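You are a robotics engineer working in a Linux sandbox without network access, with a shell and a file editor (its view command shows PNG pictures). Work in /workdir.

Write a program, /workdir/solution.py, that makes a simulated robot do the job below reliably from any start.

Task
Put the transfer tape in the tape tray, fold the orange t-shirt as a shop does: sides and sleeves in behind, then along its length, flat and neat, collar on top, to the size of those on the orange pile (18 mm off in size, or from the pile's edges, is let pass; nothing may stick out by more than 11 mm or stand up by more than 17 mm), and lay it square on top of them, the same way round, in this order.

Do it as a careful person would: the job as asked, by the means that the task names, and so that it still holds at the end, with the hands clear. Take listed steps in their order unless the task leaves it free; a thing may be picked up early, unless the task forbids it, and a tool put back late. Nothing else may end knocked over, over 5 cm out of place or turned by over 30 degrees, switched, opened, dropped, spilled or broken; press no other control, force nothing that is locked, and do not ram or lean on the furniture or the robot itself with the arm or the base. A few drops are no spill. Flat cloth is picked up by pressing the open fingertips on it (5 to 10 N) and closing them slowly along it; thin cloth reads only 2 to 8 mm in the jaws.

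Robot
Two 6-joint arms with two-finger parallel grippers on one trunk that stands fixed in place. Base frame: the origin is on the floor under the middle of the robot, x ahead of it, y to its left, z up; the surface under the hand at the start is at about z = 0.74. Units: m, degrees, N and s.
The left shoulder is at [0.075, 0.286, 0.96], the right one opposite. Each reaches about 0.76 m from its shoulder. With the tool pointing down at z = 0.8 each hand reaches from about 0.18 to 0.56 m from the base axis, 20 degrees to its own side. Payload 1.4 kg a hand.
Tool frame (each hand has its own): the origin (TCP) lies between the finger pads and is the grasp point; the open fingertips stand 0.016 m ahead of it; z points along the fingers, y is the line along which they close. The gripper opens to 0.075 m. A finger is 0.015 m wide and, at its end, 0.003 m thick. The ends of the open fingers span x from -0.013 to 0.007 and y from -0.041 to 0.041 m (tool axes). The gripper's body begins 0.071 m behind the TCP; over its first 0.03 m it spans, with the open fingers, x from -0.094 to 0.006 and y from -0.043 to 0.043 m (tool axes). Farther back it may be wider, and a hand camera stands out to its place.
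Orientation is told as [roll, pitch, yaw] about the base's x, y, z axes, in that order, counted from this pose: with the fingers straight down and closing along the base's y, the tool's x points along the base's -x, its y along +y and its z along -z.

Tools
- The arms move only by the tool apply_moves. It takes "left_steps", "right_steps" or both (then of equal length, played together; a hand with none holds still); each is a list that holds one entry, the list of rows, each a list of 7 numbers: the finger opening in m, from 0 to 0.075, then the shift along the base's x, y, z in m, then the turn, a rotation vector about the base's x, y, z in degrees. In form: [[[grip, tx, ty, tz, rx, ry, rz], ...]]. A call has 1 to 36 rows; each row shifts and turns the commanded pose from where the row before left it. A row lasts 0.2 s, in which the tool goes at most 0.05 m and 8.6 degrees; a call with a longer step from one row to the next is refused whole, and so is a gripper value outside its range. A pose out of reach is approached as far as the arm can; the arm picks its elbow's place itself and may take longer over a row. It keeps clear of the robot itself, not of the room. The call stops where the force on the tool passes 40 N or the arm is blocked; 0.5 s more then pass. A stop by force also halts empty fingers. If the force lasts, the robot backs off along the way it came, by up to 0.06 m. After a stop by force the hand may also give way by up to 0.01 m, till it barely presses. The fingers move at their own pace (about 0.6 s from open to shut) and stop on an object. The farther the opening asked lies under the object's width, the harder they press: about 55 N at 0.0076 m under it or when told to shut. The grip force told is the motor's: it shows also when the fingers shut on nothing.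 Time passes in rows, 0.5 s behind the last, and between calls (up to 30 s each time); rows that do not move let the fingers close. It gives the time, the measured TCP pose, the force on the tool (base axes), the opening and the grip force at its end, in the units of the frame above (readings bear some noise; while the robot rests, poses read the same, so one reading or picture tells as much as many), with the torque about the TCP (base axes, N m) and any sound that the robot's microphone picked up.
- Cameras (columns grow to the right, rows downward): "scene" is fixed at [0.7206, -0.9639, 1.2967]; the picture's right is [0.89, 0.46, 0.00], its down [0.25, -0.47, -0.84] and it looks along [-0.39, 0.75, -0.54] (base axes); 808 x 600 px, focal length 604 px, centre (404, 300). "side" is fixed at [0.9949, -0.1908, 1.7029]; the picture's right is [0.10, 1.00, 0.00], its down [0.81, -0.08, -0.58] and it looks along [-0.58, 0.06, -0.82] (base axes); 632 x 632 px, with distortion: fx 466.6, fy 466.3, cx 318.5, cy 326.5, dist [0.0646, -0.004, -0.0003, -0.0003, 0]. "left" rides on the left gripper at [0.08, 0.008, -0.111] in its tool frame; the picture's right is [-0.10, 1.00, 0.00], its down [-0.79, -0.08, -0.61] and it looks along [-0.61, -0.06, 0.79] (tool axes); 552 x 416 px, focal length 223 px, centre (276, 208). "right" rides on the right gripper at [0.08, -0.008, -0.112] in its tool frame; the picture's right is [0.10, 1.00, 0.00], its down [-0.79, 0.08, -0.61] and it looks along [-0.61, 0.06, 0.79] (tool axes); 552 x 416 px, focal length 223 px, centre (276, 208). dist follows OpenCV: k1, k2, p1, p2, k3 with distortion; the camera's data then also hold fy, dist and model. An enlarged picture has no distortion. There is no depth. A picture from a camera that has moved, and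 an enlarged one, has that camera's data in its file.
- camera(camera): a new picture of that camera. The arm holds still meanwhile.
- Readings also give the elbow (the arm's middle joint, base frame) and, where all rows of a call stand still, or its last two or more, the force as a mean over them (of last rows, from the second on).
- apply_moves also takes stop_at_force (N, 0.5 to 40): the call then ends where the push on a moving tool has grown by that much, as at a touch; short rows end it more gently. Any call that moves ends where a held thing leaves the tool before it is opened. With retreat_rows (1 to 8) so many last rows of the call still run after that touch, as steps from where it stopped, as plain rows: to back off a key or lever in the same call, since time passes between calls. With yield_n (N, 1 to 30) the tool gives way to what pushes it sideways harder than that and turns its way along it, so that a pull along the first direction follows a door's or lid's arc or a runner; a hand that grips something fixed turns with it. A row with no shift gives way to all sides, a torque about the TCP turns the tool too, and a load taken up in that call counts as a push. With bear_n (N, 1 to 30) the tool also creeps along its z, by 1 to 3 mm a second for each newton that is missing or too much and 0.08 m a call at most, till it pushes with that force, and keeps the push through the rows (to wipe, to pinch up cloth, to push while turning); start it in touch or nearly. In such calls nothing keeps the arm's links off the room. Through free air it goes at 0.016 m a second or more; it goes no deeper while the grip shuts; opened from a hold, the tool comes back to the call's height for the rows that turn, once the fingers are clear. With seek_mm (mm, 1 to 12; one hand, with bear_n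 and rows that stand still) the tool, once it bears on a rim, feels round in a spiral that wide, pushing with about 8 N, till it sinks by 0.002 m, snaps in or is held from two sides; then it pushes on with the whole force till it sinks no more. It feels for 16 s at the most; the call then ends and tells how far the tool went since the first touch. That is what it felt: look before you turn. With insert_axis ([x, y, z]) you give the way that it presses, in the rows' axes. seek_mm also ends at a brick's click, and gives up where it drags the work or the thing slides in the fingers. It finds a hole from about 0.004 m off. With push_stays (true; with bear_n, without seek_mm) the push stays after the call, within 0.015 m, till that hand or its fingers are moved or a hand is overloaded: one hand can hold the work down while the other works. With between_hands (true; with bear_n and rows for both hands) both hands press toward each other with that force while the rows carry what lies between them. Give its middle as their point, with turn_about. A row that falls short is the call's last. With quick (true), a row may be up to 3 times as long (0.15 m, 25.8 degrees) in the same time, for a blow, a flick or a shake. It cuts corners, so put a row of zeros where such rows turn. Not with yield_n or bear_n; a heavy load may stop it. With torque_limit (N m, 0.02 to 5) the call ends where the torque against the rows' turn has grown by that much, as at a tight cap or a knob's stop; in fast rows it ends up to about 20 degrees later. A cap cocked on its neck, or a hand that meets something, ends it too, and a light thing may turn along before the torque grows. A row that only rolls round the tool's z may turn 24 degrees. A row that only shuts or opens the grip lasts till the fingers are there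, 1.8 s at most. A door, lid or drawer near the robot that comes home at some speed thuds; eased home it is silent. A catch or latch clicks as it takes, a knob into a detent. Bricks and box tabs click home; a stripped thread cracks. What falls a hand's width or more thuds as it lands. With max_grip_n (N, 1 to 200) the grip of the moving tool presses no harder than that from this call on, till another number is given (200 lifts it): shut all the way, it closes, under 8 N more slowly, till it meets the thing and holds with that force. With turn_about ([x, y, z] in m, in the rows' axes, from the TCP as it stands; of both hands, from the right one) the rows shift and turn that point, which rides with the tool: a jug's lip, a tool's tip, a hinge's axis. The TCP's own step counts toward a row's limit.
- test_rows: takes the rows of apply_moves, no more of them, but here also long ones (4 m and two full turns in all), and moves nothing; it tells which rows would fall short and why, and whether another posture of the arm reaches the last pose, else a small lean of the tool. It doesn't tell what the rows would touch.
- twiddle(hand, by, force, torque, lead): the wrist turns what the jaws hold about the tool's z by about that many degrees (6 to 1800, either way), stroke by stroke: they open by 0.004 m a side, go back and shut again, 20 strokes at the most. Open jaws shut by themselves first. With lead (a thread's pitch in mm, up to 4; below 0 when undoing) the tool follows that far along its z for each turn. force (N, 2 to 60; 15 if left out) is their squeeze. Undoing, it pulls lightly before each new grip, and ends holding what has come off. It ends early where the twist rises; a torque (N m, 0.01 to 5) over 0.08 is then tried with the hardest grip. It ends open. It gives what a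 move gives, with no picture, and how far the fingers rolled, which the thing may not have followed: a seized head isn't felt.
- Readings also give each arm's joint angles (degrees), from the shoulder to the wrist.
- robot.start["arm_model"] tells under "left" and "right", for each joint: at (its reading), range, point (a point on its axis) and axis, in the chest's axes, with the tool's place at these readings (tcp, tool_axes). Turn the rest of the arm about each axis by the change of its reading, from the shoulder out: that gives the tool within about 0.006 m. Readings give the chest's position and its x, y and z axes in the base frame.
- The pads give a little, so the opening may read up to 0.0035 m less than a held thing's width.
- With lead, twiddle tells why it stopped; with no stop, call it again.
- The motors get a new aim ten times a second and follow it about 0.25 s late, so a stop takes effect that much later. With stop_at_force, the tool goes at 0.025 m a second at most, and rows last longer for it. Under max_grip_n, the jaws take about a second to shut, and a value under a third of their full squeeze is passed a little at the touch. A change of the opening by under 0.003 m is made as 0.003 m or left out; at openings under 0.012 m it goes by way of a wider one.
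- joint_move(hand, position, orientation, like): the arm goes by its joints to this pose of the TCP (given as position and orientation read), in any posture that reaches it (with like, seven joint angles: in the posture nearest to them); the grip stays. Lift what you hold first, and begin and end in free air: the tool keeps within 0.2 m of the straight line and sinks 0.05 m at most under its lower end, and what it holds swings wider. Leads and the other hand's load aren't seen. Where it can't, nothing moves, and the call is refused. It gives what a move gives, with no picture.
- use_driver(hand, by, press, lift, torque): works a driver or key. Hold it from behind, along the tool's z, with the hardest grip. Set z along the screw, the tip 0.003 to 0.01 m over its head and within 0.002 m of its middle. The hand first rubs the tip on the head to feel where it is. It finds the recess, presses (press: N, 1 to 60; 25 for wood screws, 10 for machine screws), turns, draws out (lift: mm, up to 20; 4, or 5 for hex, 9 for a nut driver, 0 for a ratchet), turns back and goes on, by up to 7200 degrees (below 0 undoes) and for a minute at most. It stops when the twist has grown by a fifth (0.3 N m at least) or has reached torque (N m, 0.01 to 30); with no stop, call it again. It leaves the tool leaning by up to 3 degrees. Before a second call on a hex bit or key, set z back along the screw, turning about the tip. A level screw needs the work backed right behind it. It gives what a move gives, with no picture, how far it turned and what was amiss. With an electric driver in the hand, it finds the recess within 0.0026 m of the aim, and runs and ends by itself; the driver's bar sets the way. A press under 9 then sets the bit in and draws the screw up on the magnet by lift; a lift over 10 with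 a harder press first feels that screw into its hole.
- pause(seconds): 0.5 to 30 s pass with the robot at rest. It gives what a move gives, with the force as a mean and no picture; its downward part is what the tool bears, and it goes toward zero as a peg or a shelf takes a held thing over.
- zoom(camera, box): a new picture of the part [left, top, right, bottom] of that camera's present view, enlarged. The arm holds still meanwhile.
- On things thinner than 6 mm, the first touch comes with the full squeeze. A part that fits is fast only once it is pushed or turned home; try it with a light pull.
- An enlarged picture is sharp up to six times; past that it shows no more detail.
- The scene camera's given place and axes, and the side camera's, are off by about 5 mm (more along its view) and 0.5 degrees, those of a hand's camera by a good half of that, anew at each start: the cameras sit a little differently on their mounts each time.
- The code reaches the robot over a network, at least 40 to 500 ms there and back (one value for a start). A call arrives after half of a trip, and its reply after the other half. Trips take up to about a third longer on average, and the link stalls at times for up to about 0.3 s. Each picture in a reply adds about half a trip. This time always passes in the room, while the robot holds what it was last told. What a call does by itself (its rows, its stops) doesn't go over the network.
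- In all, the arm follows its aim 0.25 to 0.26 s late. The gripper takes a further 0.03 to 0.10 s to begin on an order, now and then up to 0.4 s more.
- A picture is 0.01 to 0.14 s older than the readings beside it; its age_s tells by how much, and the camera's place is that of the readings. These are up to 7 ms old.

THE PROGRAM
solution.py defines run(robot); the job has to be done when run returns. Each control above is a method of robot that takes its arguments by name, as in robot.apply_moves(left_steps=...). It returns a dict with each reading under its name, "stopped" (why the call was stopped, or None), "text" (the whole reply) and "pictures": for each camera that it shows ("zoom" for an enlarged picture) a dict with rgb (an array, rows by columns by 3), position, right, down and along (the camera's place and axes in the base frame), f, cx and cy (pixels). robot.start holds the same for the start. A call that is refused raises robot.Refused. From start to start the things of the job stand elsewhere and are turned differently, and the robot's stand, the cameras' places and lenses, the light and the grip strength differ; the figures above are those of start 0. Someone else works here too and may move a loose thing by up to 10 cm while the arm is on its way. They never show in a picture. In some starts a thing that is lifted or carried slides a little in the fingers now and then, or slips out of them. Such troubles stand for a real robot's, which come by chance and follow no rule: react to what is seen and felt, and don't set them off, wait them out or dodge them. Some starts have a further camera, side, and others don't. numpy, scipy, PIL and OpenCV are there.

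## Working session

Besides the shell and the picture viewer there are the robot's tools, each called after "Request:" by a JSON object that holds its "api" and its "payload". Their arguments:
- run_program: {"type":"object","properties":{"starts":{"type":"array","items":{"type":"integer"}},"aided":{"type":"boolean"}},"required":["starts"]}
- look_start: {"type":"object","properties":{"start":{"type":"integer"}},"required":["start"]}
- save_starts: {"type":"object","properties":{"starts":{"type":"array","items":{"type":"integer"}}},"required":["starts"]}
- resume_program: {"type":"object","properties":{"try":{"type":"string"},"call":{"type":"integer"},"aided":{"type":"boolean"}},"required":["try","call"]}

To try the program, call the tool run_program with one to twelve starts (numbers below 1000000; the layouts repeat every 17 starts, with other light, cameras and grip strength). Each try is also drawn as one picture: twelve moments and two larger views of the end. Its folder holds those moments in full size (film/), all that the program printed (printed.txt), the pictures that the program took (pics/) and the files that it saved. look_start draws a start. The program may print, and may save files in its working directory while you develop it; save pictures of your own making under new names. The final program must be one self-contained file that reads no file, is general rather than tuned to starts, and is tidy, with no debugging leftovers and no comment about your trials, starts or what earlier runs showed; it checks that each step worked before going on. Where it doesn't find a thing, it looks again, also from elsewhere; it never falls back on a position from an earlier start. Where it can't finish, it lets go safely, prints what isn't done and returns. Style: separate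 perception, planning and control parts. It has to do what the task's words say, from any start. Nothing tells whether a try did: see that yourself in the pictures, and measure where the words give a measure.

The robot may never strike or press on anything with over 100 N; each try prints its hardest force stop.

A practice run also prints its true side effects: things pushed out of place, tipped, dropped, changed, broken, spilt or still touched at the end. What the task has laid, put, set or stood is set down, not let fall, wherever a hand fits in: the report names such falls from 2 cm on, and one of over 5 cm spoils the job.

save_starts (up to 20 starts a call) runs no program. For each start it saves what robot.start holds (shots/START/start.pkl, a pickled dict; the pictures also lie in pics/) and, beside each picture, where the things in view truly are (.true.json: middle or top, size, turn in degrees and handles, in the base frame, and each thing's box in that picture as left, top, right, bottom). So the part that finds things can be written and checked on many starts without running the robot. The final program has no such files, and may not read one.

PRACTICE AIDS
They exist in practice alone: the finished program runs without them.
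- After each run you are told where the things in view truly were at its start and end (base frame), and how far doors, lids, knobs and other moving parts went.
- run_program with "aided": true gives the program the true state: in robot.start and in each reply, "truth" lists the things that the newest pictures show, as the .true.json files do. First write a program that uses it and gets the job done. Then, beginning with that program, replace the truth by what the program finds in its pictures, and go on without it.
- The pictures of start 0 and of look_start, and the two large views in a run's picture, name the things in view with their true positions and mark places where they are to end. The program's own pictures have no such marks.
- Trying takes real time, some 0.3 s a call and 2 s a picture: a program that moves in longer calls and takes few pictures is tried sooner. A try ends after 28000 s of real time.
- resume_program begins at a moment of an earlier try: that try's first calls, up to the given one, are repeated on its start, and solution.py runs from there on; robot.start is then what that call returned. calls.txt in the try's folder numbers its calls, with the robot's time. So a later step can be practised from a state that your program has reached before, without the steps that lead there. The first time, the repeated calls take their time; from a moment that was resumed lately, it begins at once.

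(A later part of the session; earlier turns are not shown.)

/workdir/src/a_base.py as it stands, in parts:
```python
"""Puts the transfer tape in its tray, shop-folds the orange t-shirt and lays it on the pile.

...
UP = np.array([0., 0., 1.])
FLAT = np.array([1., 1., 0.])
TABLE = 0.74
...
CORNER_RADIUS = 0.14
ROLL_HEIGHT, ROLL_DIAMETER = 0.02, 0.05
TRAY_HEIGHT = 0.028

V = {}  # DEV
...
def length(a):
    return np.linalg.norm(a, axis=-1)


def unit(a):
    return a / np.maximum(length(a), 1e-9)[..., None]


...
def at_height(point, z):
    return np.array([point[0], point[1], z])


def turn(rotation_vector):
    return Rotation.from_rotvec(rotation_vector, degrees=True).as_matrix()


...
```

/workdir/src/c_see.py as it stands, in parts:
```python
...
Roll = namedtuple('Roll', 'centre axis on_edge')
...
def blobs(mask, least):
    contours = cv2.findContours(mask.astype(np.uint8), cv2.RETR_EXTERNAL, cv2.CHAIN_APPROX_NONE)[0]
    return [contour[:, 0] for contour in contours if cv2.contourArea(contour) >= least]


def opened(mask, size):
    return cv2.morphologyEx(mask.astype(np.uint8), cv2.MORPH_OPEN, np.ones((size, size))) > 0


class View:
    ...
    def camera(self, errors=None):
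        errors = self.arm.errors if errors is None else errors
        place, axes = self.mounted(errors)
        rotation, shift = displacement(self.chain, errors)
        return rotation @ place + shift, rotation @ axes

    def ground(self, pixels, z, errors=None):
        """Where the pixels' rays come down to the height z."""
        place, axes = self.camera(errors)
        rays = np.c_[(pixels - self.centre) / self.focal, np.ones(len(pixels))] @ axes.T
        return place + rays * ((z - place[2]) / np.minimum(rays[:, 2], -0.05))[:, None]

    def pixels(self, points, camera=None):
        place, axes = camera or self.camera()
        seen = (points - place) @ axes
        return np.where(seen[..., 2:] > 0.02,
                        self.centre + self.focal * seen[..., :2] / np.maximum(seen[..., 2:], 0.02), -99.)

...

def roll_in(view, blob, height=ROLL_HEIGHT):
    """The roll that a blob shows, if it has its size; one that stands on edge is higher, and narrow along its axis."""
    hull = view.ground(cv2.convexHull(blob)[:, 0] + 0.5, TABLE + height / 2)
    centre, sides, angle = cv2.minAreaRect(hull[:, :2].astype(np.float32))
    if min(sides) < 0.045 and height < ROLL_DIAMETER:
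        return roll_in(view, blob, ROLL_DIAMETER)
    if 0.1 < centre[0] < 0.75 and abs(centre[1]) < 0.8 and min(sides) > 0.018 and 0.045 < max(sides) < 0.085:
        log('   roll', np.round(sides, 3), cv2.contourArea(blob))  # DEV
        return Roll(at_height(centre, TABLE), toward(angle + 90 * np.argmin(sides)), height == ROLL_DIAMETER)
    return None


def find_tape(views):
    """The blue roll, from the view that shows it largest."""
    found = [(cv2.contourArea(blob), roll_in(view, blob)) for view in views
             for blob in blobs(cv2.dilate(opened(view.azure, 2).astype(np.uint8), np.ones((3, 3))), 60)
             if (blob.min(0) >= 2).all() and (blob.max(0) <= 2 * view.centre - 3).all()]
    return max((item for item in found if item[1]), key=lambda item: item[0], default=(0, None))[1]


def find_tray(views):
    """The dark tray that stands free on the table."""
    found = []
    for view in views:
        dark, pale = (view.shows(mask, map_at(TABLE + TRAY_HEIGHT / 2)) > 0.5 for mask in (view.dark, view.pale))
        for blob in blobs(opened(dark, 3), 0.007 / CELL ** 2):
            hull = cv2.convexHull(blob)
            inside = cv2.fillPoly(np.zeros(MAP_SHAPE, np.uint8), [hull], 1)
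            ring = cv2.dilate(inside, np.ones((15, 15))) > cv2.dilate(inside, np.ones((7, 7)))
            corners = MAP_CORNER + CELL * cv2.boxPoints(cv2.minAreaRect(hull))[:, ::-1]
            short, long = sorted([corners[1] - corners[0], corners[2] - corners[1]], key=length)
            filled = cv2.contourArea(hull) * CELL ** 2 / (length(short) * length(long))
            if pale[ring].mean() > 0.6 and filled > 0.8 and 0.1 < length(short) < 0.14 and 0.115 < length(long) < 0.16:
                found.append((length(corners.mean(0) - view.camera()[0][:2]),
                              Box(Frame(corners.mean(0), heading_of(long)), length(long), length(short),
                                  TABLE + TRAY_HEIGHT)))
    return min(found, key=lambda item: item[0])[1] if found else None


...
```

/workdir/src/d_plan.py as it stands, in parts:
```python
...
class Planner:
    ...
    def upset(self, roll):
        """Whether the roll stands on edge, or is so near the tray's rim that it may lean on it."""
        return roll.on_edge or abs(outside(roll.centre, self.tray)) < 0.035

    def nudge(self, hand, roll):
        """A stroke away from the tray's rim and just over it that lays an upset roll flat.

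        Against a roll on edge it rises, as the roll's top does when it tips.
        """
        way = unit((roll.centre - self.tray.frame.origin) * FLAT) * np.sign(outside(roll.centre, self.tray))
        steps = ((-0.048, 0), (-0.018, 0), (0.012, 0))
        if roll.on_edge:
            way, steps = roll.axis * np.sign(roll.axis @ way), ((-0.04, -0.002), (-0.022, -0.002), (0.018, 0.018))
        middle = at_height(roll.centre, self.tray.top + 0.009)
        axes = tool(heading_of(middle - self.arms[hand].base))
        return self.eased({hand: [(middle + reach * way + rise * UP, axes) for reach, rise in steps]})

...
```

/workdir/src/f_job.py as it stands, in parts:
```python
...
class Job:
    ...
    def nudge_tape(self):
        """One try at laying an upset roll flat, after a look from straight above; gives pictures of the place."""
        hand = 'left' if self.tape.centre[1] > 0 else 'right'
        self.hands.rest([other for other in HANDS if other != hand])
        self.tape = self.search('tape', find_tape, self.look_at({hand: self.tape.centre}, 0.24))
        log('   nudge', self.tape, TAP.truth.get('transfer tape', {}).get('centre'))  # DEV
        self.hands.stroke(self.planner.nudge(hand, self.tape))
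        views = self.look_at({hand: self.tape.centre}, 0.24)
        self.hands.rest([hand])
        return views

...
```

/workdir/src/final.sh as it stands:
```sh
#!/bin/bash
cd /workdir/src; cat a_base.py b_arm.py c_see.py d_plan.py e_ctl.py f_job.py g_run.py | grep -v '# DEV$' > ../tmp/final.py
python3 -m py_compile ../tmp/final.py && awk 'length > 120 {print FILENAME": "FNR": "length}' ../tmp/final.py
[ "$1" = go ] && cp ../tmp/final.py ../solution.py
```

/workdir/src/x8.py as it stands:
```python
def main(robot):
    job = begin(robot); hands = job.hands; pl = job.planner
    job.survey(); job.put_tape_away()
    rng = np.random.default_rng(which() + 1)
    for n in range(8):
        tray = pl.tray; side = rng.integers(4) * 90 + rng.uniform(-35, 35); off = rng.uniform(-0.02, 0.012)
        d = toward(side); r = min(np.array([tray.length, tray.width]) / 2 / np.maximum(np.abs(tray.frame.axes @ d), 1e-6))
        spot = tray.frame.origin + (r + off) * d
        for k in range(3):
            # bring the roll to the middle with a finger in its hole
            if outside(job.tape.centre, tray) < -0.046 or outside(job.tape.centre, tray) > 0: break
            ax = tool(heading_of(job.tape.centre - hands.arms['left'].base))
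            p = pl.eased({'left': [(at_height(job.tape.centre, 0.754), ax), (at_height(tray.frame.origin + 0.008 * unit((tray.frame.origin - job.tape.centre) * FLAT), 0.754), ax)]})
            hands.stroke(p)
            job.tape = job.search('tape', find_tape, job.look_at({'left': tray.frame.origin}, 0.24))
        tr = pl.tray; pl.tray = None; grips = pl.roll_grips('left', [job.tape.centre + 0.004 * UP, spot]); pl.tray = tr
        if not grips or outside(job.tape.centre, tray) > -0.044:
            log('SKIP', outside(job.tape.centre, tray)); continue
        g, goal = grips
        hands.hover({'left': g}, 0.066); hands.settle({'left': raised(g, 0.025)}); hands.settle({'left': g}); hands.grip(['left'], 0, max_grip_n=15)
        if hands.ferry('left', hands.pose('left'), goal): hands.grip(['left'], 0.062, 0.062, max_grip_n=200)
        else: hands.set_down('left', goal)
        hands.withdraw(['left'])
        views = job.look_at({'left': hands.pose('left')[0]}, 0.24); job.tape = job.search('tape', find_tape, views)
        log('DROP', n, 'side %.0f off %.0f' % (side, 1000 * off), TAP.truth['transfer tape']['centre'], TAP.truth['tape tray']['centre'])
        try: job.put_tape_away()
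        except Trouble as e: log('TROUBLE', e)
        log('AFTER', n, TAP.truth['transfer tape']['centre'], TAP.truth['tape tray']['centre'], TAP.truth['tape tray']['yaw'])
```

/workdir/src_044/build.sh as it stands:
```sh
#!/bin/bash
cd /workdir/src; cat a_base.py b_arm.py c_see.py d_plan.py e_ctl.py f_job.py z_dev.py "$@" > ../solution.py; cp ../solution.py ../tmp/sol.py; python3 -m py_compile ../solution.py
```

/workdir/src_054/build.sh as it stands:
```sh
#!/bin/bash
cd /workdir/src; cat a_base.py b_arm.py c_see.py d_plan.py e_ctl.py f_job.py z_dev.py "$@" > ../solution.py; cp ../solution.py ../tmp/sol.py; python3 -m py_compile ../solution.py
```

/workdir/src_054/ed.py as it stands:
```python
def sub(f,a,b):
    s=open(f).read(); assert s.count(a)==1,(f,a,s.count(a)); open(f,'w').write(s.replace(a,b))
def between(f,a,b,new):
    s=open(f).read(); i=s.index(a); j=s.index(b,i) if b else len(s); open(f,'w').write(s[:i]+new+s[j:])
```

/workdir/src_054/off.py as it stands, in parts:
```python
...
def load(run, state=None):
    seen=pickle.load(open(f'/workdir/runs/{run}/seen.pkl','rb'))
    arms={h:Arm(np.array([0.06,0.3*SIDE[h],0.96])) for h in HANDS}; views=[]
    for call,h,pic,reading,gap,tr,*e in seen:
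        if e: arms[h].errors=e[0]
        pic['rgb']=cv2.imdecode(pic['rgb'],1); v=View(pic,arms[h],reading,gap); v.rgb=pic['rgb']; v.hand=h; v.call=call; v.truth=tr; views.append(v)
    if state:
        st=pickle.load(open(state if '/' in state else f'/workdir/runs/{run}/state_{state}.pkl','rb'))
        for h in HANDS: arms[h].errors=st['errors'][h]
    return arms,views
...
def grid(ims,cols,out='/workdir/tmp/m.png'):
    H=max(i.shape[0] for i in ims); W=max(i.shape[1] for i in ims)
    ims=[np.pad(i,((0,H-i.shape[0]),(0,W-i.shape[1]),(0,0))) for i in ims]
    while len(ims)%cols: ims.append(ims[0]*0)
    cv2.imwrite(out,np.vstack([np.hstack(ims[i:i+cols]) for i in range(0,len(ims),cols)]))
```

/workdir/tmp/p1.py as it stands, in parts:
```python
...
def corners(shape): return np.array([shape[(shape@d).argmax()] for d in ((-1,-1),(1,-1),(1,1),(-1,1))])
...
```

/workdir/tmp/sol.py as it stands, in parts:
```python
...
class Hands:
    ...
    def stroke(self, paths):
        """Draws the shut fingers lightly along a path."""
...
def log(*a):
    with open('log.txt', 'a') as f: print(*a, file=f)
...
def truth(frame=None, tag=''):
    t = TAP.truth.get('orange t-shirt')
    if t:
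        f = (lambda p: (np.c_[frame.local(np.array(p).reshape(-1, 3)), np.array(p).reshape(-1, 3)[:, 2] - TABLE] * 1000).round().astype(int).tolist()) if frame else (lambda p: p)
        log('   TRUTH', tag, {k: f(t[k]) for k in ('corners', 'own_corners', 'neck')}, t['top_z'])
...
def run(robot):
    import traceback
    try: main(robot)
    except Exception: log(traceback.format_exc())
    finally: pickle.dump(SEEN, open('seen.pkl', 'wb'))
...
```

View /workdir/tmp/m.png

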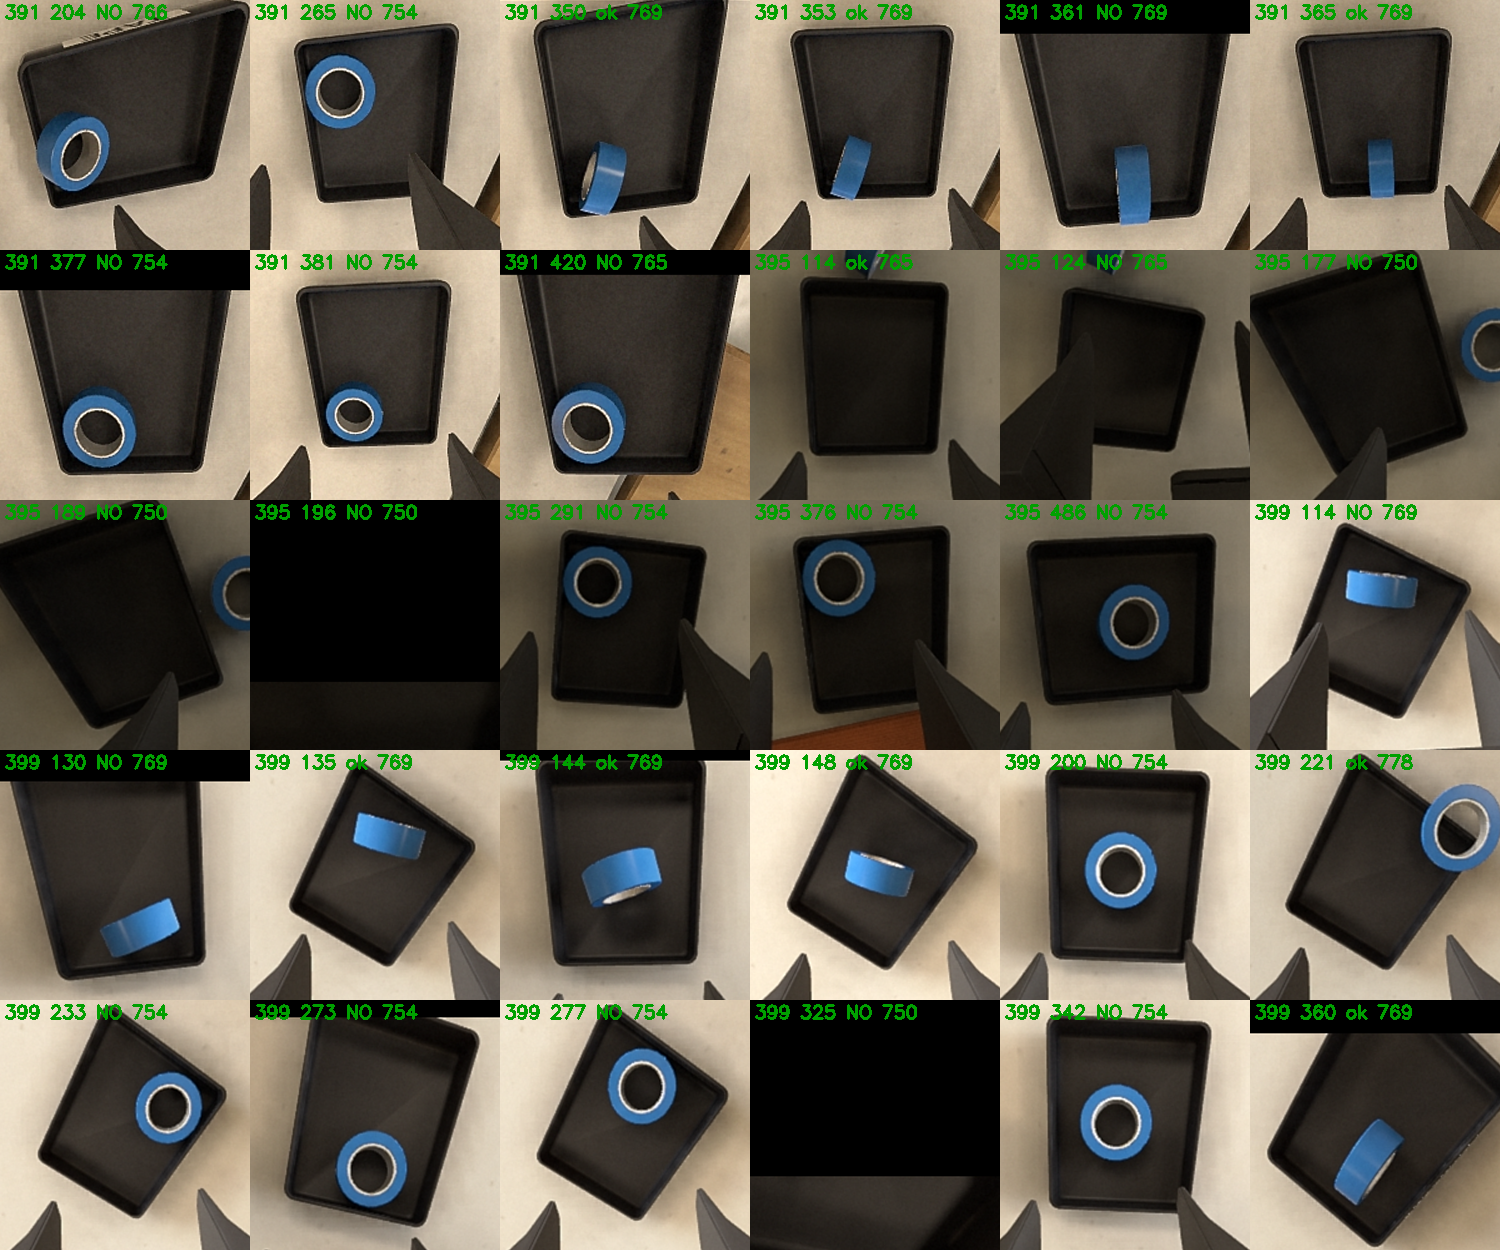

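```bash
cd /workdir/src; python3 - <<'EOF'
from ed import *
between('c_see.py','def roll_in(view','def find_tape(views):','''def roll_likeness(view, blob, centre, axis):
    """How well the blue of a roll with this centre and axis agrees with the blue in a blob."""
    axis = axis * np.sign(axis @ (view.camera()[0] - centre))
    circle = turn(np.arange(0, 360, 15)[:, None] * axis) @ unit(np.cross(axis, [1, 2, 3]))
    back, front, core = (np.int32(8 * view.pixels(centre + side * ROLL_HEIGHT / 2 * axis + diameter / 2 * circle) - 4)
                         for side, diameter in ((-1, ROLL_DIAMETER), (1, ROLL_DIAMETER), (1, ROLL_CORE)))
    drawn = cv2.fillPoly(np.zeros(view.azure.shape, np.uint8), [cv2.convexHull(np.r_[back, front])], 1, shift=3)
    drawn = cv2.fillPoly(drawn, [core], 0, shift=3)
    seen = cv2.fillPoly(np.zeros_like(drawn), [blob], 1) & view.azure
    return (drawn & seen).sum() / (drawn | seen).sum()


def roll_in(view, blob):
    """The roll that a blob shows, lying flat or standing on edge, or None."""
    options = []
    for height, axes in ((ROLL_HEIGHT, [UP]), (ROLL_DIAMETER, map(toward, range(0, 180, 10)))):
        hull = view.ground(cv2.convexHull(blob)[:, 0] + 0.5, TABLE + height / 2)
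        centre, sides, _ = cv2.minAreaRect(hull[:, :2].astype(np.float32))
        if 0.1 < centre[0] < 0.75 and abs(centre[1]) < 0.8 and min(sides) > 0.018 and 0.045 < max(sides) < 0.095:
            options += [(roll_likeness(view, blob, at_height(centre, TABLE + height / 2), axis) + 0.05 * axis[2],
                         Roll(at_height(centre, TABLE), axis, axis is not UP)) for axis in axes]
    likeness, roll = max(options, key=lambda option: option[0], default=(0, None))
    V['roll'] = [o[0] for o in options]; log('   roll', likeness, cv2.contourArea(blob))  # DEV
    return roll if likeness > 0.3 else None


''')
sub('a_base.py','ROLL_HEIGHT, ROLL_DIAMETER = 0.02, 0.05\n','ROLL_HEIGHT, ROLL_DIAMETER, ROLL_CORE = 0.02, 0.05, 0.031\n')
EOF
./build.sh x8.py; cd ..; cat > tmp/t3.py <<'EOF'
import sys; sys.path.insert(0,'/workdir/src')
from off import *
sol.log=lambda *a:None
import glob,os
from multiprocessing import Pool
def one(run):
    arms,views=load(run); out=[]; ims=[]
    for v in views:
        r=v.truth.get('transfer tape')
        if not r or v.gap<0.07: continue
        for blob in blobs(cv2.dilate(opened(v.azure,2).astype(np.uint8),np.ones((3,3))),60):
            if not((blob.min(0)>=2).all() and (blob.max(0)<=2*v.centre-3).all()): continue
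            f=roll_in(v,blob); s=V['roll']
            if not s: continue
            g=v.ground(blob.mean(0)[None],0.755)[0]; true=length((g-r['centre'])*FLAT)<0.06
            c=v.camera()[0]; d=c-r['centre']; z=r['centre'][2]
            kind=-1 if not true else 0 if z<0.757 else 3 if z>0.775 else 1 if min(abs(z-0.765),abs(z-0.769))<0.0005 else 2
            row=(kind,cv2.contourArea(blob),np.degrees(np.arctan2(length(d[:2]),d[2])),s[0],max(s[1:]+[0]),f.on_edge if f else -1,1000*length((f.centre-r['centre'])*FLAT) if f else -1,int(run[-3:]),v.call)
            out.append(row)
            if (kind==0 and row[5]!=0) or (kind==1 and row[5]!=1) or (kind==-1 and f):
                m=blob.mean(0); M=np.array([[1,0,-(m[0]-40)],[0,1,-(m[1]-40)]],float)*2
                im=cv2.warpAffine(v.rgb[:,:,::-1],M,(160,160),flags=cv2.INTER_CUBIC); cv2.putText(im,'%d %.2f %.2f A%d'%(kind,row[3],row[4],row[1]),(2,12),0,0.42,(0,0,255),1); ims.append(im)
    return out,ims
runs=[os.path.basename(d) for d in sorted(glob.glob('/workdir/runs/05[467]_start*')) if os.path.exists(d+'/seen.pkl')]
with Pool(2) as p: R=p.map(one,runs)
A=np.array(sum([r[0] for r in R],[])); ims=sum([r[1] for r in R],[])
for k in (-1,0,1,2,3):
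    for lo,hi in ((0,400),(400,1e9)):
        B=A[(A[:,0]==k)&(A[:,1]>=lo)&(A[:,1]<hi)]
        if len(B): print('kind',k,'area',lo,'n',len(B),'flat/edge/none',[(B[:,5]==j).sum() for j in (0,1,-1)],'flat',np.percentile(B[:,3],[2,50,98]).round(2),'edge',np.percentile(B[:,4],[2,50,98]).round(2),'err',np.percentile(B[:,6],[50,90,100]).round(1))
print(len(ims)); grid(ims[::max(1,len(ims)//40)][:40],10)
EOF
python3 tmp/t3.py
```

```text
kind -1 area 0 n 2 flat/edge/none [np.int64(0), np.int64(0), np.int64(2)] flat [0.01 0.01 0.01] edge [0.21 0.23 0.26] err [-1. -1. -1.]
kind 0 area 0 n 91 flat/edge/none [np.int64(62), np.int64(7), np.int64(22)] flat [0.15 0.4  0.68] edge [0.11 0.26 0.45] err [ 4.7 22.6 48.9]
kind 0 area 400 n 448 flat/edge/none [np.int64(426), np.int64(19), np.int64(3)] flat [0.33 0.63 0.75] edge [0.2  0.38 0.51] err [ 4.6  8.9 39.3]
kind 1 area 0 n 15 flat/edge/none [np.int64(0), np.int64(12), np.int64(3)] flat [0.13 0.26 0.29] edge [0.08 0.31 0.36] err [17.6 19.4 19.9]
kind 1 area 400 n 114 flat/edge/none [np.int64(8), np.int64(106), np.int64(0)] flat [0.26 0.31 0.54] edge [0.36 0.65 0.87] err [ 6.2 10.5 18.4]
kind 2 area 0 n 5 flat/edge/none [np.int64(3), np.int64(1), np.int64(1)] flat [0.22 0.38 0.6 ] edge [0.21 0.31 0.55] err [16.2 36.6 40.5]
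kind 2 area 400 n 17 flat/edge/none [np.int64(17), np.int64(0), np.int64(0)] flat [0.51 0.56 0.69] edge [0.23 0.38 0.47] err [11.3 15.7 18.2]
kind 3 area 400 n 13 flat/edge/none [np.int64(13), np.int64(0), np.int64(0)] flat [0.36 0.41 0.52] edge [0.14 0.22 0.36] err [13.3 20.2 22.2]
62
```

View /workdir/tmp/m.png

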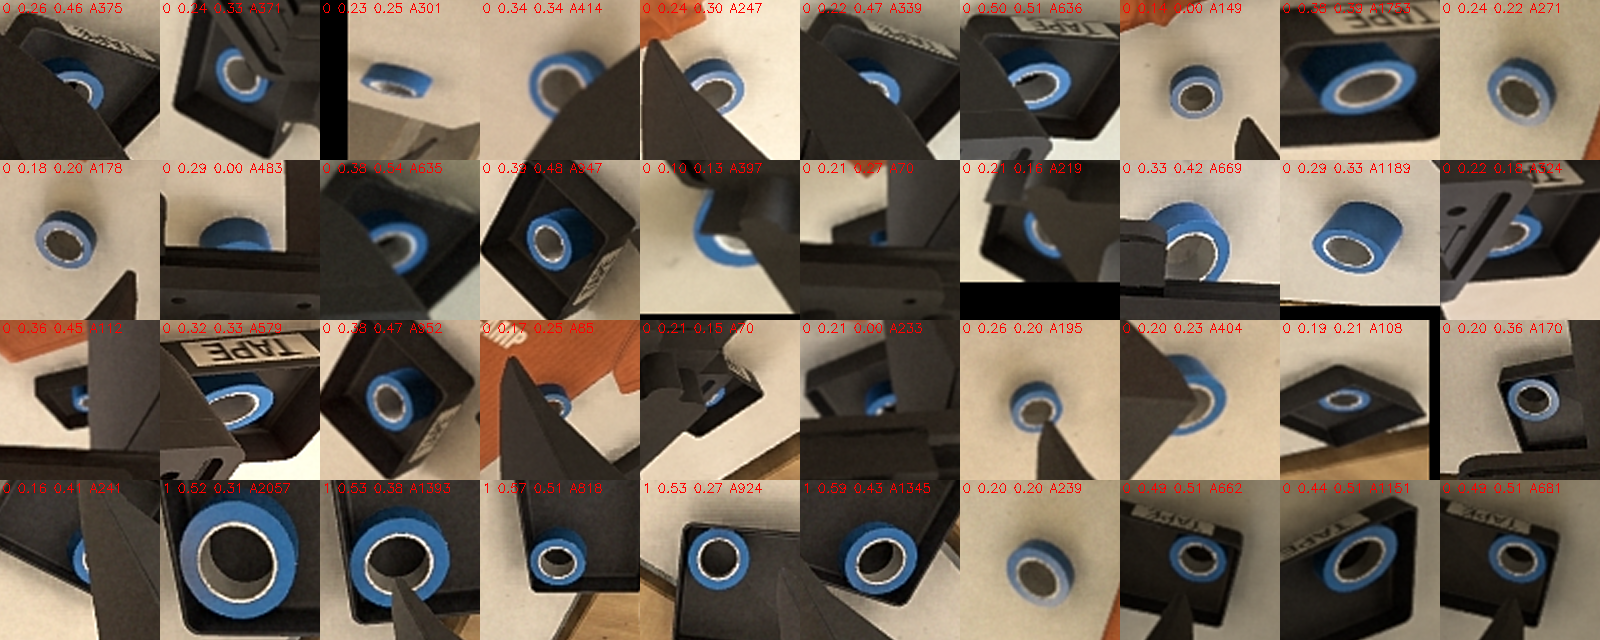

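```bash
cd /workdir/src; python3 - <<'EOF'
from ed import *
sub('a_base.py','0.02, 0.05, 0.031\n','0.02, 0.05, 0.035\n')
sub('c_see.py','0.045 < max(sides) < 0.095','0.045 < max(sides) < 0.085')
sub('c_see.py','+ 0.05 * axis[2],','+ 0.12 * axis[2],')
sub('c_see.py','''    likeness, roll = max(options, key=lambda option: option[0], default=(0, None))
    V['roll'] = [o[0] for o in options]; log('   roll', likeness, cv2.contourArea(blob))  # DEV
    return roll if likeness > 0.3 else None
''','''    V['roll'] = [o[0] for o in options]  # DEV
    return best_of(options)
''')
sub('c_see.py','''    return max((item for item in found if item[1]), key=lambda item: item[0], default=(0, None))[1]
''','''    return best_of(item for item in found if item[1])
''')
sub('c_see.py','''def roll_likeness(''','''def best_of(options):
    """The thing with the highest score among pairs of a score and a thing, or None."""
    return max(options, key=lambda option: option[0], default=(0, None))[1]


def roll_likeness(''')
sub('c_see.py','''                found.append((length(corners.mean(0) - view.camera()[0][:2]),''','''                found.append((-length(corners.mean(0) - view.camera()[0][:2]),''')
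sub('c_see.py','''    return min(found, key=lambda item: item[0])[1] if found else None
''','''    return best_of(found)
''')
sub('f_job.py','''        self.hands.stroke(self.planner.nudge(hand, self.tape))
''','''        if self.planner.upset(self.tape):
            self.hands.stroke(self.planner.nudge(hand, self.tape))
''')
EOF
./build.sh x8.py; cd ..; python3 tmp/t3.py | sed 's/np.int64//g'
```

```text
kind -1 area 0 n 2 flat/edge/none [(0), (2), (0)] flat [0. 0. 0.] edge [0.21 0.23 0.25] err [969.  969.3 969.4]
kind 0 area 0 n 86 flat/edge/none [(71), (15), (0)] flat [0.18 0.44 0.73] edge [0.09 0.25 0.43] err [ 8.8 39.1 74.8]
kind 0 area 400 n 430 flat/edge/none [(413), (17), (0)] flat [0.33 0.7  0.85] edge [0.19 0.37 0.5 ] err [ 4.6  9.  40.8]
kind 1 area 0 n 15 flat/edge/none [(8), (7), (0)] flat [0.19 0.31 0.35] edge [0.08 0.31 0.36] err [21.3 36.4 36.6]
kind 1 area 400 n 110 flat/edge/none [(8), (102), (0)] flat [0.29 0.34 0.61] edge [0.33 0.65 0.86] err [ 6.1 10.3 18.4]
kind 2 area 0 n 5 flat/edge/none [(3), (2), (0)] flat [0.25 0.41 0.65] edge [0.2  0.3  0.55] err [19.7 36.6 40.5]
kind 2 area 400 n 17 flat/edge/none [(17), (0), (0)] flat [0.55 0.59 0.69] edge [0.22 0.37 0.45] err [11.3 15.7 18.2]
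kind 3 area 400 n 13 flat/edge/none [(13), (0), (0)] flat [0.45 0.51 0.64] edge [0.14 0.22 0.35] err [13.3 20.2 22.2]
50
```

```bash
cd /workdir/src; python3 - <<'EOF'
from ed import *
between('c_see.py','def roll_in(view','def find_tape(views):','''def roll_in(view, blob):
    """The roll that a blob shows, or None; it lies flat unless it looks clearly more like one on edge."""
    options = []
    for on_edge, axes in ((False, [UP]), (True, map(toward, range(0, 180, 10)))):
        z = TABLE + (ROLL_DIAMETER if on_edge else ROLL_HEIGHT) / 2
        hull = view.ground(cv2.convexHull(blob)[:, 0] + 0.5, z)
        centre, sides, _ = cv2.minAreaRect(hull[:, :2].astype(np.float32))
        if 0.1 < centre[0] < 0.75 and abs(centre[1]) < 0.8 and min(sides) > 0.018 and 0.045 < max(sides) < 0.085:
            for axis in axes:
                likeness = roll_likeness(view, blob, at_height(centre, z), axis)
                if not on_edge or likeness > 0.42:
                    options.append((likeness - 0.12 * on_edge, Roll(at_height(centre, TABLE), axis, on_edge)))
    V['roll'] = [o[0] for o in options]  # DEV
    return best_of(options)


''')
EOF
./build.sh x8.py; cd ..; python3 tmp/t3.py | sed 's/np.int64//g'; sed -i 's/which() + 1/which() + 2/' src/x8.py; cd src; ./build.sh x8.py
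```

```text
kind 0 area 0 n 79 flat/edge/none [(77), (2), (0)] flat [0.08 0.33 0.61] edge [0.   0.   0.15] err [ 8.  34.3 74.8]
kind 0 area 400 n 425 flat/edge/none [(414), (11), (0)] flat [0.28 0.58 0.73] edge [0.   0.   0.38] err [ 4.5  8.9 20.2]
kind 1 area 0 n 15 flat/edge/none [(15), (0), (0)] flat [0.07 0.19 0.23] edge [0. 0. 0.] err [35.3 36.4 36.6]
kind 1 area 400 n 102 flat/edge/none [(9), (93), (0)] flat [0.17 0.21 0.5 ] edge [0.   0.54 0.75] err [ 5.6  8.4 23.4]
kind 2 area 0 n 5 flat/edge/none [(4), (1), (0)] flat [0.13 0.29 0.53] edge [0.   0.   0.41] err [16.2 36.6 40.5]
kind 2 area 400 n 17 flat/edge/none [(17), (0), (0)] flat [0.43 0.47 0.57] edge [0.   0.   0.33] err [11.3 15.7 18.2]
kind 3 area 400 n 13 flat/edge/none [(13), (0), (0)] flat [0.33 0.39 0.52] edge [0. 0. 0.] err [13.3 20.2 22.2]
37
```

Request:
{"api": "run_program", "payload": {"starts": [395,399,411,404], "aided": true}}

```text
start 395: the program ran to its end; ended at 618 s after 463 calls; force stops 0; side effects: none; picture: runs/058_start395/film.png
truly, at the start (base frame, m): transfer tape middle [0.505, -0.285, 0.75], turned -176.0 degrees; tape tray top [0.55, 0.35, 0.744], turned -90.0 degrees; orange t-shirt middle [0.415, -0.042, 0.742], its own corners (two of the hem, then the upper outer ends) [[0.678, -0.219, 0.742], [0.671, 0.145, 0.743], [0.283, 0.229, 0.743], [0.294, -0.319, 0.743]], the middle of its top edge [0.191, -0.047, 0.742], 100% lying open; folded orange t-shirt middle [0.359, -0.536, 0.771], turned -88.0 degrees; folded orange t-shirt middle [0.357, -0.544, 0.75], turned -91.0 degrees; tape tray middle [0.55, 0.35, 0.754], turned -90.0 degrees
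truly, at the end (base frame, m): transfer tape middle [0.555, 0.318, 0.754], turned -66.0 degrees; tape tray top [0.549, 0.351, 0.744], turned -90.0 degrees; orange t-shirt middle [0.415, -0.042, 0.742], its own corners (two of the hem, then the upper outer ends) [[0.678, -0.219, 0.742], [0.671, 0.145, 0.743], [0.282, 0.23, 0.742], [0.294, -0.319, 0.742]], the middle of its top edge [0.191, -0.047, 0.742], 100% lying open; tape tray middle [0.549, 0.351, 0.754], turned -90.0 degrees; folded orange t-shirt middle [0.359, -0.536, 0.771], turned -88.0 degrees; folded orange t-shirt middle [0.357, -0.544, 0.75], turned -91.0 degrees

start 399: the program ran to its end; ended at 701 s after 484 calls; force stops 0; side effects: none; picture: runs/058_start399/film.png
truly, at the start (base frame, m): transfer tape middle [0.534, -0.359, 0.75], turned -86.0 degrees; tape tray top [0.55, 0.5, 0.744], turned -90.0 degrees; orange t-shirt middle [0.475, 0.08, 0.742], its own corners (two of the hem, then the upper outer ends) [[0.741, -0.094, 0.742], [0.728, 0.27, 0.743], [0.339, 0.35, 0.743], [0.357, -0.199, 0.743]], the middle of its top edge [0.251, 0.072, 0.742], 100% lying open; folded orange t-shirt middle [0.322, -0.356, 0.771], turned -84.0 degrees; folded orange t-shirt middle [0.324, -0.36, 0.75], turned -86.0 degrees; tape tray middle [0.55, 0.5, 0.754], turned -90.0 degrees
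truly, at the end (base frame, m): transfer tape middle [0.53, 0.478, 0.754], turned -95.0 degrees; tape tray top [0.536, 0.48, 0.744], turned -89.0 degrees; orange t-shirt middle [0.475, 0.08, 0.742], its own corners (two of the hem, then the upper outer ends) [[0.74, -0.094, 0.742], [0.728, 0.27, 0.743], [0.339, 0.35, 0.742], [0.357, -0.194, 0.742]], the middle of its top edge [0.252, 0.071, 0.742], 100% lying open; tape tray middle [0.536, 0.48, 0.754], turned -89.0 degrees; folded orange t-shirt middle [0.322, -0.356, 0.771], turned -84.0 degrees; folded orange t-shirt middle [0.324, -0.36, 0.75], turned -86.0 degrees; mailer leaflet middle [0.871, 0.18, 0.873], turned 90.0 degrees
The tape is not in the hand.

start 411: the program ran to its end; ended at 554 s after 431 calls; force stops 0; side effects: camp tray was pushed out of place; picture: runs/058_start411/film.png
truly, at the start (base frame, m): transfer tape middle [0.529, -0.421, 0.75], turned -23.0 degrees; tape tray top [0.5, 0.45, 0.744], turned -90.0 degrees; orange t-shirt middle [0.429, 0.049, 0.742], its own corners (two of the hem, then the upper outer ends) [[0.678, -0.147, 0.742], [0.698, 0.217, 0.743], [0.318, 0.331, 0.743], [0.287, -0.217, 0.743]], the middle of its top edge [0.205, 0.062, 0.742], 100% lying open; folded orange t-shirt middle [0.318, -0.399, 0.771], turned -82.0 degrees; folded orange t-shirt middle [0.32, -0.402, 0.75], turned -85.0 degrees; tape tray middle [0.5, 0.45, 0.754], turned -90.0 degrees
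truly, at the end (base frame, m): transfer tape middle [0.529, 0.366, 0.754], turned 147.0 degrees; tape tray top [0.504, 0.393, 0.744], turned -84.0 degrees; orange t-shirt middle [0.427, 0.052, 0.742], its own corners (two of the hem, then the upper outer ends) [[0.669, -0.146, 0.742], [0.697, 0.215, 0.743], [0.318, 0.331, 0.741], [0.293, -0.213, 0.742]], the middle of its top edge [0.205, 0.064, 0.742], 100% lying open; tape tray middle [0.504, 0.393, 0.754], turned -84.0 degrees; folded orange t-shirt middle [0.318, -0.399, 0.771], turned -82.0 degrees; folded orange t-shirt middle [0.32, -0.402, 0.75], turned -85.0 degrees; mailer leaflet middle [0.821, 0.13, 0.873], turned 90.0 degrees
truly, parts that move: blue mailer tuck flap turns from 90 (shut) to 0 (open) degrees: -0 at the start, -0 to -0 on the way, -0 at the end

start 404: the program ran to its end; ended at 634 s after 482 calls; force stops 0; side effects: none; picture: runs/058_start404/film.png
truly, at the start (base frame, m): transfer tape middle [0.59, -0.311, 0.75], turned -2.0 degrees; tape tray top [0.55, 0.35, 0.744], turned -90.0 degrees; orange t-shirt middle [0.43, -0.042, 0.742], its own corners (two of the hem, then the upper outer ends) [[0.7, -0.209, 0.742], [0.679, 0.155, 0.743], [0.288, 0.225, 0.743], [0.319, -0.323, 0.743]], the middle of its top edge [0.206, -0.054, 0.742], 100% lying open; folded orange t-shirt middle [0.406, -0.517, 0.771], turned -87.0 degrees; folded orange t-shirt middle [0.405, -0.524, 0.75], turned -90.0 degrees; tape tray middle [0.55, 0.35, 0.754], turned -90.0 degrees
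truly, at the end (base frame, m): transfer tape middle [0.57, 0.385, 0.754], turned -131.0 degrees; tape tray top [0.549, 0.349, 0.744], turned -90.0 degrees; orange t-shirt middle [0.43, -0.042, 0.742], its own corners (two of the hem, then the upper outer ends) [[0.7, -0.209, 0.742], [0.679, 0.155, 0.743], [0.288, 0.225, 0.742], [0.319, -0.323, 0.742]], the middle of its top edge [0.206, -0.054, 0.742], 100% lying open; tape tray middle [0.549, 0.349, 0.754], turned -90.0 degrees; folded orange t-shirt middle [0.406, -0.517, 0.771], turned -87.0 degrees; folded orange t-shirt middle [0.405, -0.524, 0.75], turned -90.0 degrees
The tape is not in the hand.
```

```bash
cd /workdir; for d in runs/058_start*; do echo "=== $d"; grep -E "DROP|AFTER|TROUBLE|stroked|nudge|SKIP|Error|taken" $d/log.txt | sed -E 's/Roll\(centre=array\(//; s/axis=array//; s/ +/ /g; s/\(np.float.*//; s/on_edge=//; s/, 0.74 \]\)//; s/, 0. \]\)//; s/\(\[0., 0., 1.\]\), False\)/flat/; s/taken.*/tk/; s/side.*off -?[0-9]+//; s/0\.([0-9]{3})[0-9]?/\1/g' | cut -c1-110 | tr '\n' '|' | sed 's/|DROP/\nDROP/g; s/|SKIP/\nSKIP/g'; echo; done
```

```text
=== runs/058_start395
 tk| tk| tk
DROP 0  [574, 314, 769] [0.55, 0.35, 754]| nudge [575, 313, ([0., 1., 0.]), True) [574, 314, 769]| stroked [-2.8 0.5 -4.3] | nudge [576, 348 , flat [574, 0.35, 754]| stroked [-3.4 0.3 -5.9] |AFTER 0 [574, 0.35, 754] [0.55, 351, 754] -90.0| stroked [-2.2 -1.3 -4.1] 
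DROP 1  [597, 487, 0.75] [0.55, 351, 754]| tk|AFTER 1 [555, 351, 754] [0.55, 351, 754] -90.0
DROP 2  [679, 334, 0.75] [0.55, 351, 754]| tk|AFTER 2 [558, 352, 754] [0.55, 351, 754] -90.0| stroked [-2.4 2.1 -4.7] 
DROP 3  [0.54, 347, 754] [0.55, 351, 754]|AFTER 3 [0.54, 347, 754] [0.55, 351, 754] -90.0
DROP 4  [603, 378, 778] [0.55, 351, 754]| nudge [604, 370, flat [603, 378, 778]| stroked [-0.4 1.5 -5.4] |AFTER 4 [567, 373, 754] [0.55, 351, 754] -90.0| stroked [-1.8 1.6 -1.8] 
DROP 5  [531, 359, 754] [0.55, 351, 754]|AFTER 5 [531, 359, 754] [0.55, 351, 754] -90.0| stroked [0.8 1.8 5.6] 
DROP 6  [464, 341, 765] [0.55, 351, 754]| nudge [467, 340, ([984, 173, True) [464, 341, 765]| stroked [-1.8 1.2 -6.1] | tk|AFTER 6 [545, 0.35, 754] [549, 351, 754] -90.0
DROP 7  [555, 318, 754] [549, 351, 754]| nudge [555, 316, flat [555, 318, 754]| stroked [2.5 0.6 3.8] |AFTER 7 [555, 318, 754] [549, 351, 754] -90.0|
=== runs/058_start399
 tk| tk| tk
DROP 0  [0.55, 531, 769] [0.55, 0.5, 754]| nudge [551, 528, ([-866, 0.5 , True) [0.55, 531, 769]| stroked [-3.4 -0.1 -5.1] | nudge [569, 505 , flat [569, 506, 754]| stroked [ 0.3 -1.4 -7. ] |AFTER 0 [558, 506, 754] [0.55, 0.5, 754] -90.0
DROP 1  [463, 478, 765] [551, 0.5, 754]| nudge [469 , 482, ([939, 342 , True) [463, 478, 765]| stroked [-1.9 -2.8 -7.9] | tk|AFTER 1 [536, 495, 754] [538, 495, 754] -89.0
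DROP 2  [0.61, 0.53, 765] [538, 495, 754]| nudge [609, 527, flat [0.61, 0.53, 765]| stroked [2.2 1.7 8. ] | nudge [629, 531, flat [629, 533, 0.75]| stroked [-1.6 1.3 -3.4] | tk|AFTER 2 [535, 493, 754] [538, 495, 754] -89.0
DROP 3  [555, 497, 754] [538, 495, 754]|AFTER 3 [555, 497, 754] [538, 495, 754] -89.0| stroked [ 0.9 -2.3 -4.8] 
DROP 4  [528, 475, 754] [538, 495, 754]|AFTER 4 [528, 475, 754] [538, 495, 754] -89.0| stroked [ 1.3 -2. 0.7] 
DROP 5  [562, 458, 769] [538, 495, 754]| nudge [559, 460, ([-642, 766 , True) [562, 458, 769]| stroked [-1.1 -1.7 -6.6] |AFTER 5 [543, 503, 754] [538, 495, 754] -89.0
DROP 6  [544, 558, 778] [538, 494, 754]| nudge [550, 552, flat [544, 558, 778]| stroked [-0.7 0.8 -0.2] |AFTER 6 [529, 508, 754] [536, 0.48, 754] -89.0| stroked [-0. 1.6 -3.3] 
DROP 7  [423, 514, 0.75] [536, 0.48, 754]| tk|AFTER 7 [0.53, 478, 754] [536, 0.48, 754] -89.0|
=== runs/058_start404
 tk| tk
DROP 0  [505, 0.22, 0.75] [0.55, 0.35, 754]| tk|AFTER 0 [549, 0.35, 754] [0.55, 0.35, 754] -90.0
DROP 1  [668, 0.35, 0.75] [0.55, 0.35, 754]| tk| tk|AFTER 1 [562, 351, 754] [0.55, 0.35, 754] -90.0| stroked [-0.4 -0.5 -3.9] 
DROP 2  [671, 385, 0.75] [0.55, 0.35, 754]| tk|AFTER 2 [0.56, 351, 754] [0.55, 0.35, 754] -90.0| stroked [-1. 0.9 -3.8] 
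DROP 3  [566, 343, 754] [0.55, 0.35, 754]|AFTER 3 [566, 343, 754] [0.55, 0.35, 754] -90.0| stroked [ 1.4 -1.4 0.4] 
DROP 4  [464, 312, 765] [0.55, 0.35, 754]| nudge [470, 312, ([1., 0., 0.]), True) [464, 312, 765]| stroked [-2.4 -0. -6.1] | tk|AFTER 4 [546, 349, 754] [549, 349, 754] -90.0
DROP 5  [415, 344, 0.75] [549, 349, 754]| tk|AFTER 5 [547, 0.35, 754] [549, 349, 754] -90.0
DROP 6  [0.55, 378, 769] [549, 349, 754]| nudge [552, 378, ([173, 984, True) [0.55, 378, 769]| stroked [-0.7 -0.6 -4.7] |AFTER 6 [549, 337, 754] [549, 349, 754] -90.0
DROP 7  [0.57, 385, 754] [549, 349, 754]| nudge [573 , 383, flat [0.57, 385, 754]| stroked [1. 1.4 1.3] |AFTER 7 [0.57, 385, 754] [549, 349, 754] -90.0|
=== runs/058_start411
 tk| tk
DROP 0  [486, 485, 769] [0.5, 0.45, 754]| nudge [486, 485, ([-0.5 , 866, True) [486, 485, 769]| stroked [-4. -1.1 -9.7] |AFTER 0 [0.51, 0.44, 754] [506, 439, 754] -89.0
DROP 1  [581, 409, 764] [506, 439, 754]| nudge [578, 405, flat [581, 409, 764]| stroked [-0.4 1.3 -1.3] | nudge [586, 408, flat [589, 411, 0.75]| stroked [ 0.2 2.9 -0.3] | tk|AFTER 1 [505, 438, 754] [503, 439, 754] -90.0
DROP 2  [462, 452, 769] [503, 439, 754]| nudge [470, 456, ([-984, 173, True) [462, 452, 769]| stroked [-3. 2.2 -2.1] |AFTER 2 [509, 433, 754] [503, 439, 754] -90.0
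DROP 3  [498, 403, 765] [503, 439, 754]| nudge [508, 405, flat [498, 403, 765]| stroked [ 0. -0.1 -1.7] | nudge [499, 404, flat [495, 403, 754]| stroked [-0.8 -1.9 -1.2] |AFTER 3 [495, 403, 754] [503, 439, 754] -90.0| stroked [ 1.7 -2.5 2.6] 
DROP 4  [491, 483, 769] [503, 439, 754]| nudge [491, 484, ([-342 , 939, True) [491, 483, 769]| stroked [-2.4 -0.2 -8.4] | nudge [491, 469, ([-173, 984, True) [487, 465, 769]| stroked [-3.3 -0.1 -9.2] | nudge [492, 453, ([-342 , 939, True) [488, 451, 769]| stroked [-2.8 0.2 -8.1] |AFTER 4 [496, 416, 754] [507, 408, 754] -84.0
DROP 5  [0.52, 385, 754] [507, 408, 754]|AFTER 5 [0.52, 385, 754] [507, 408, 754] -84.0| stroked [ 4.1 -3.8 -5.4] 
DROP 6  [515, 429, 754] [507, 408, 754]|AFTER 6 [515, 429, 754] [507, 408, 754] -84.0| stroked [ 4.6 7.5 -5.4] 
DROP 7  [529, 366, 754] [504, 393, 754]|AFTER 7 [529, 366, 754] [504, 393, 754] -84.0|
```

```bash
cd /workdir/src; python3 - <<'EOF'
from ed import *
sub('d_plan.py','((-0.04, -0.002), (-0.022, -0.002), (0.018, 0.018))','((-0.04, -0.002), (-0.022, 0.002), (0.018, 0.025))')
EOF
./final.sh go; python3 ../tmp/unused.py; wc ../solution.py; grep -nE "log\(|DEV|V\[|truth|TAP" ../solution.py; cp -r ../src ../src_059; cp ../solution.py ../tmp/final_059.py
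```

```text
undefined set()
 1665 10034 86068 ../solution.py
```

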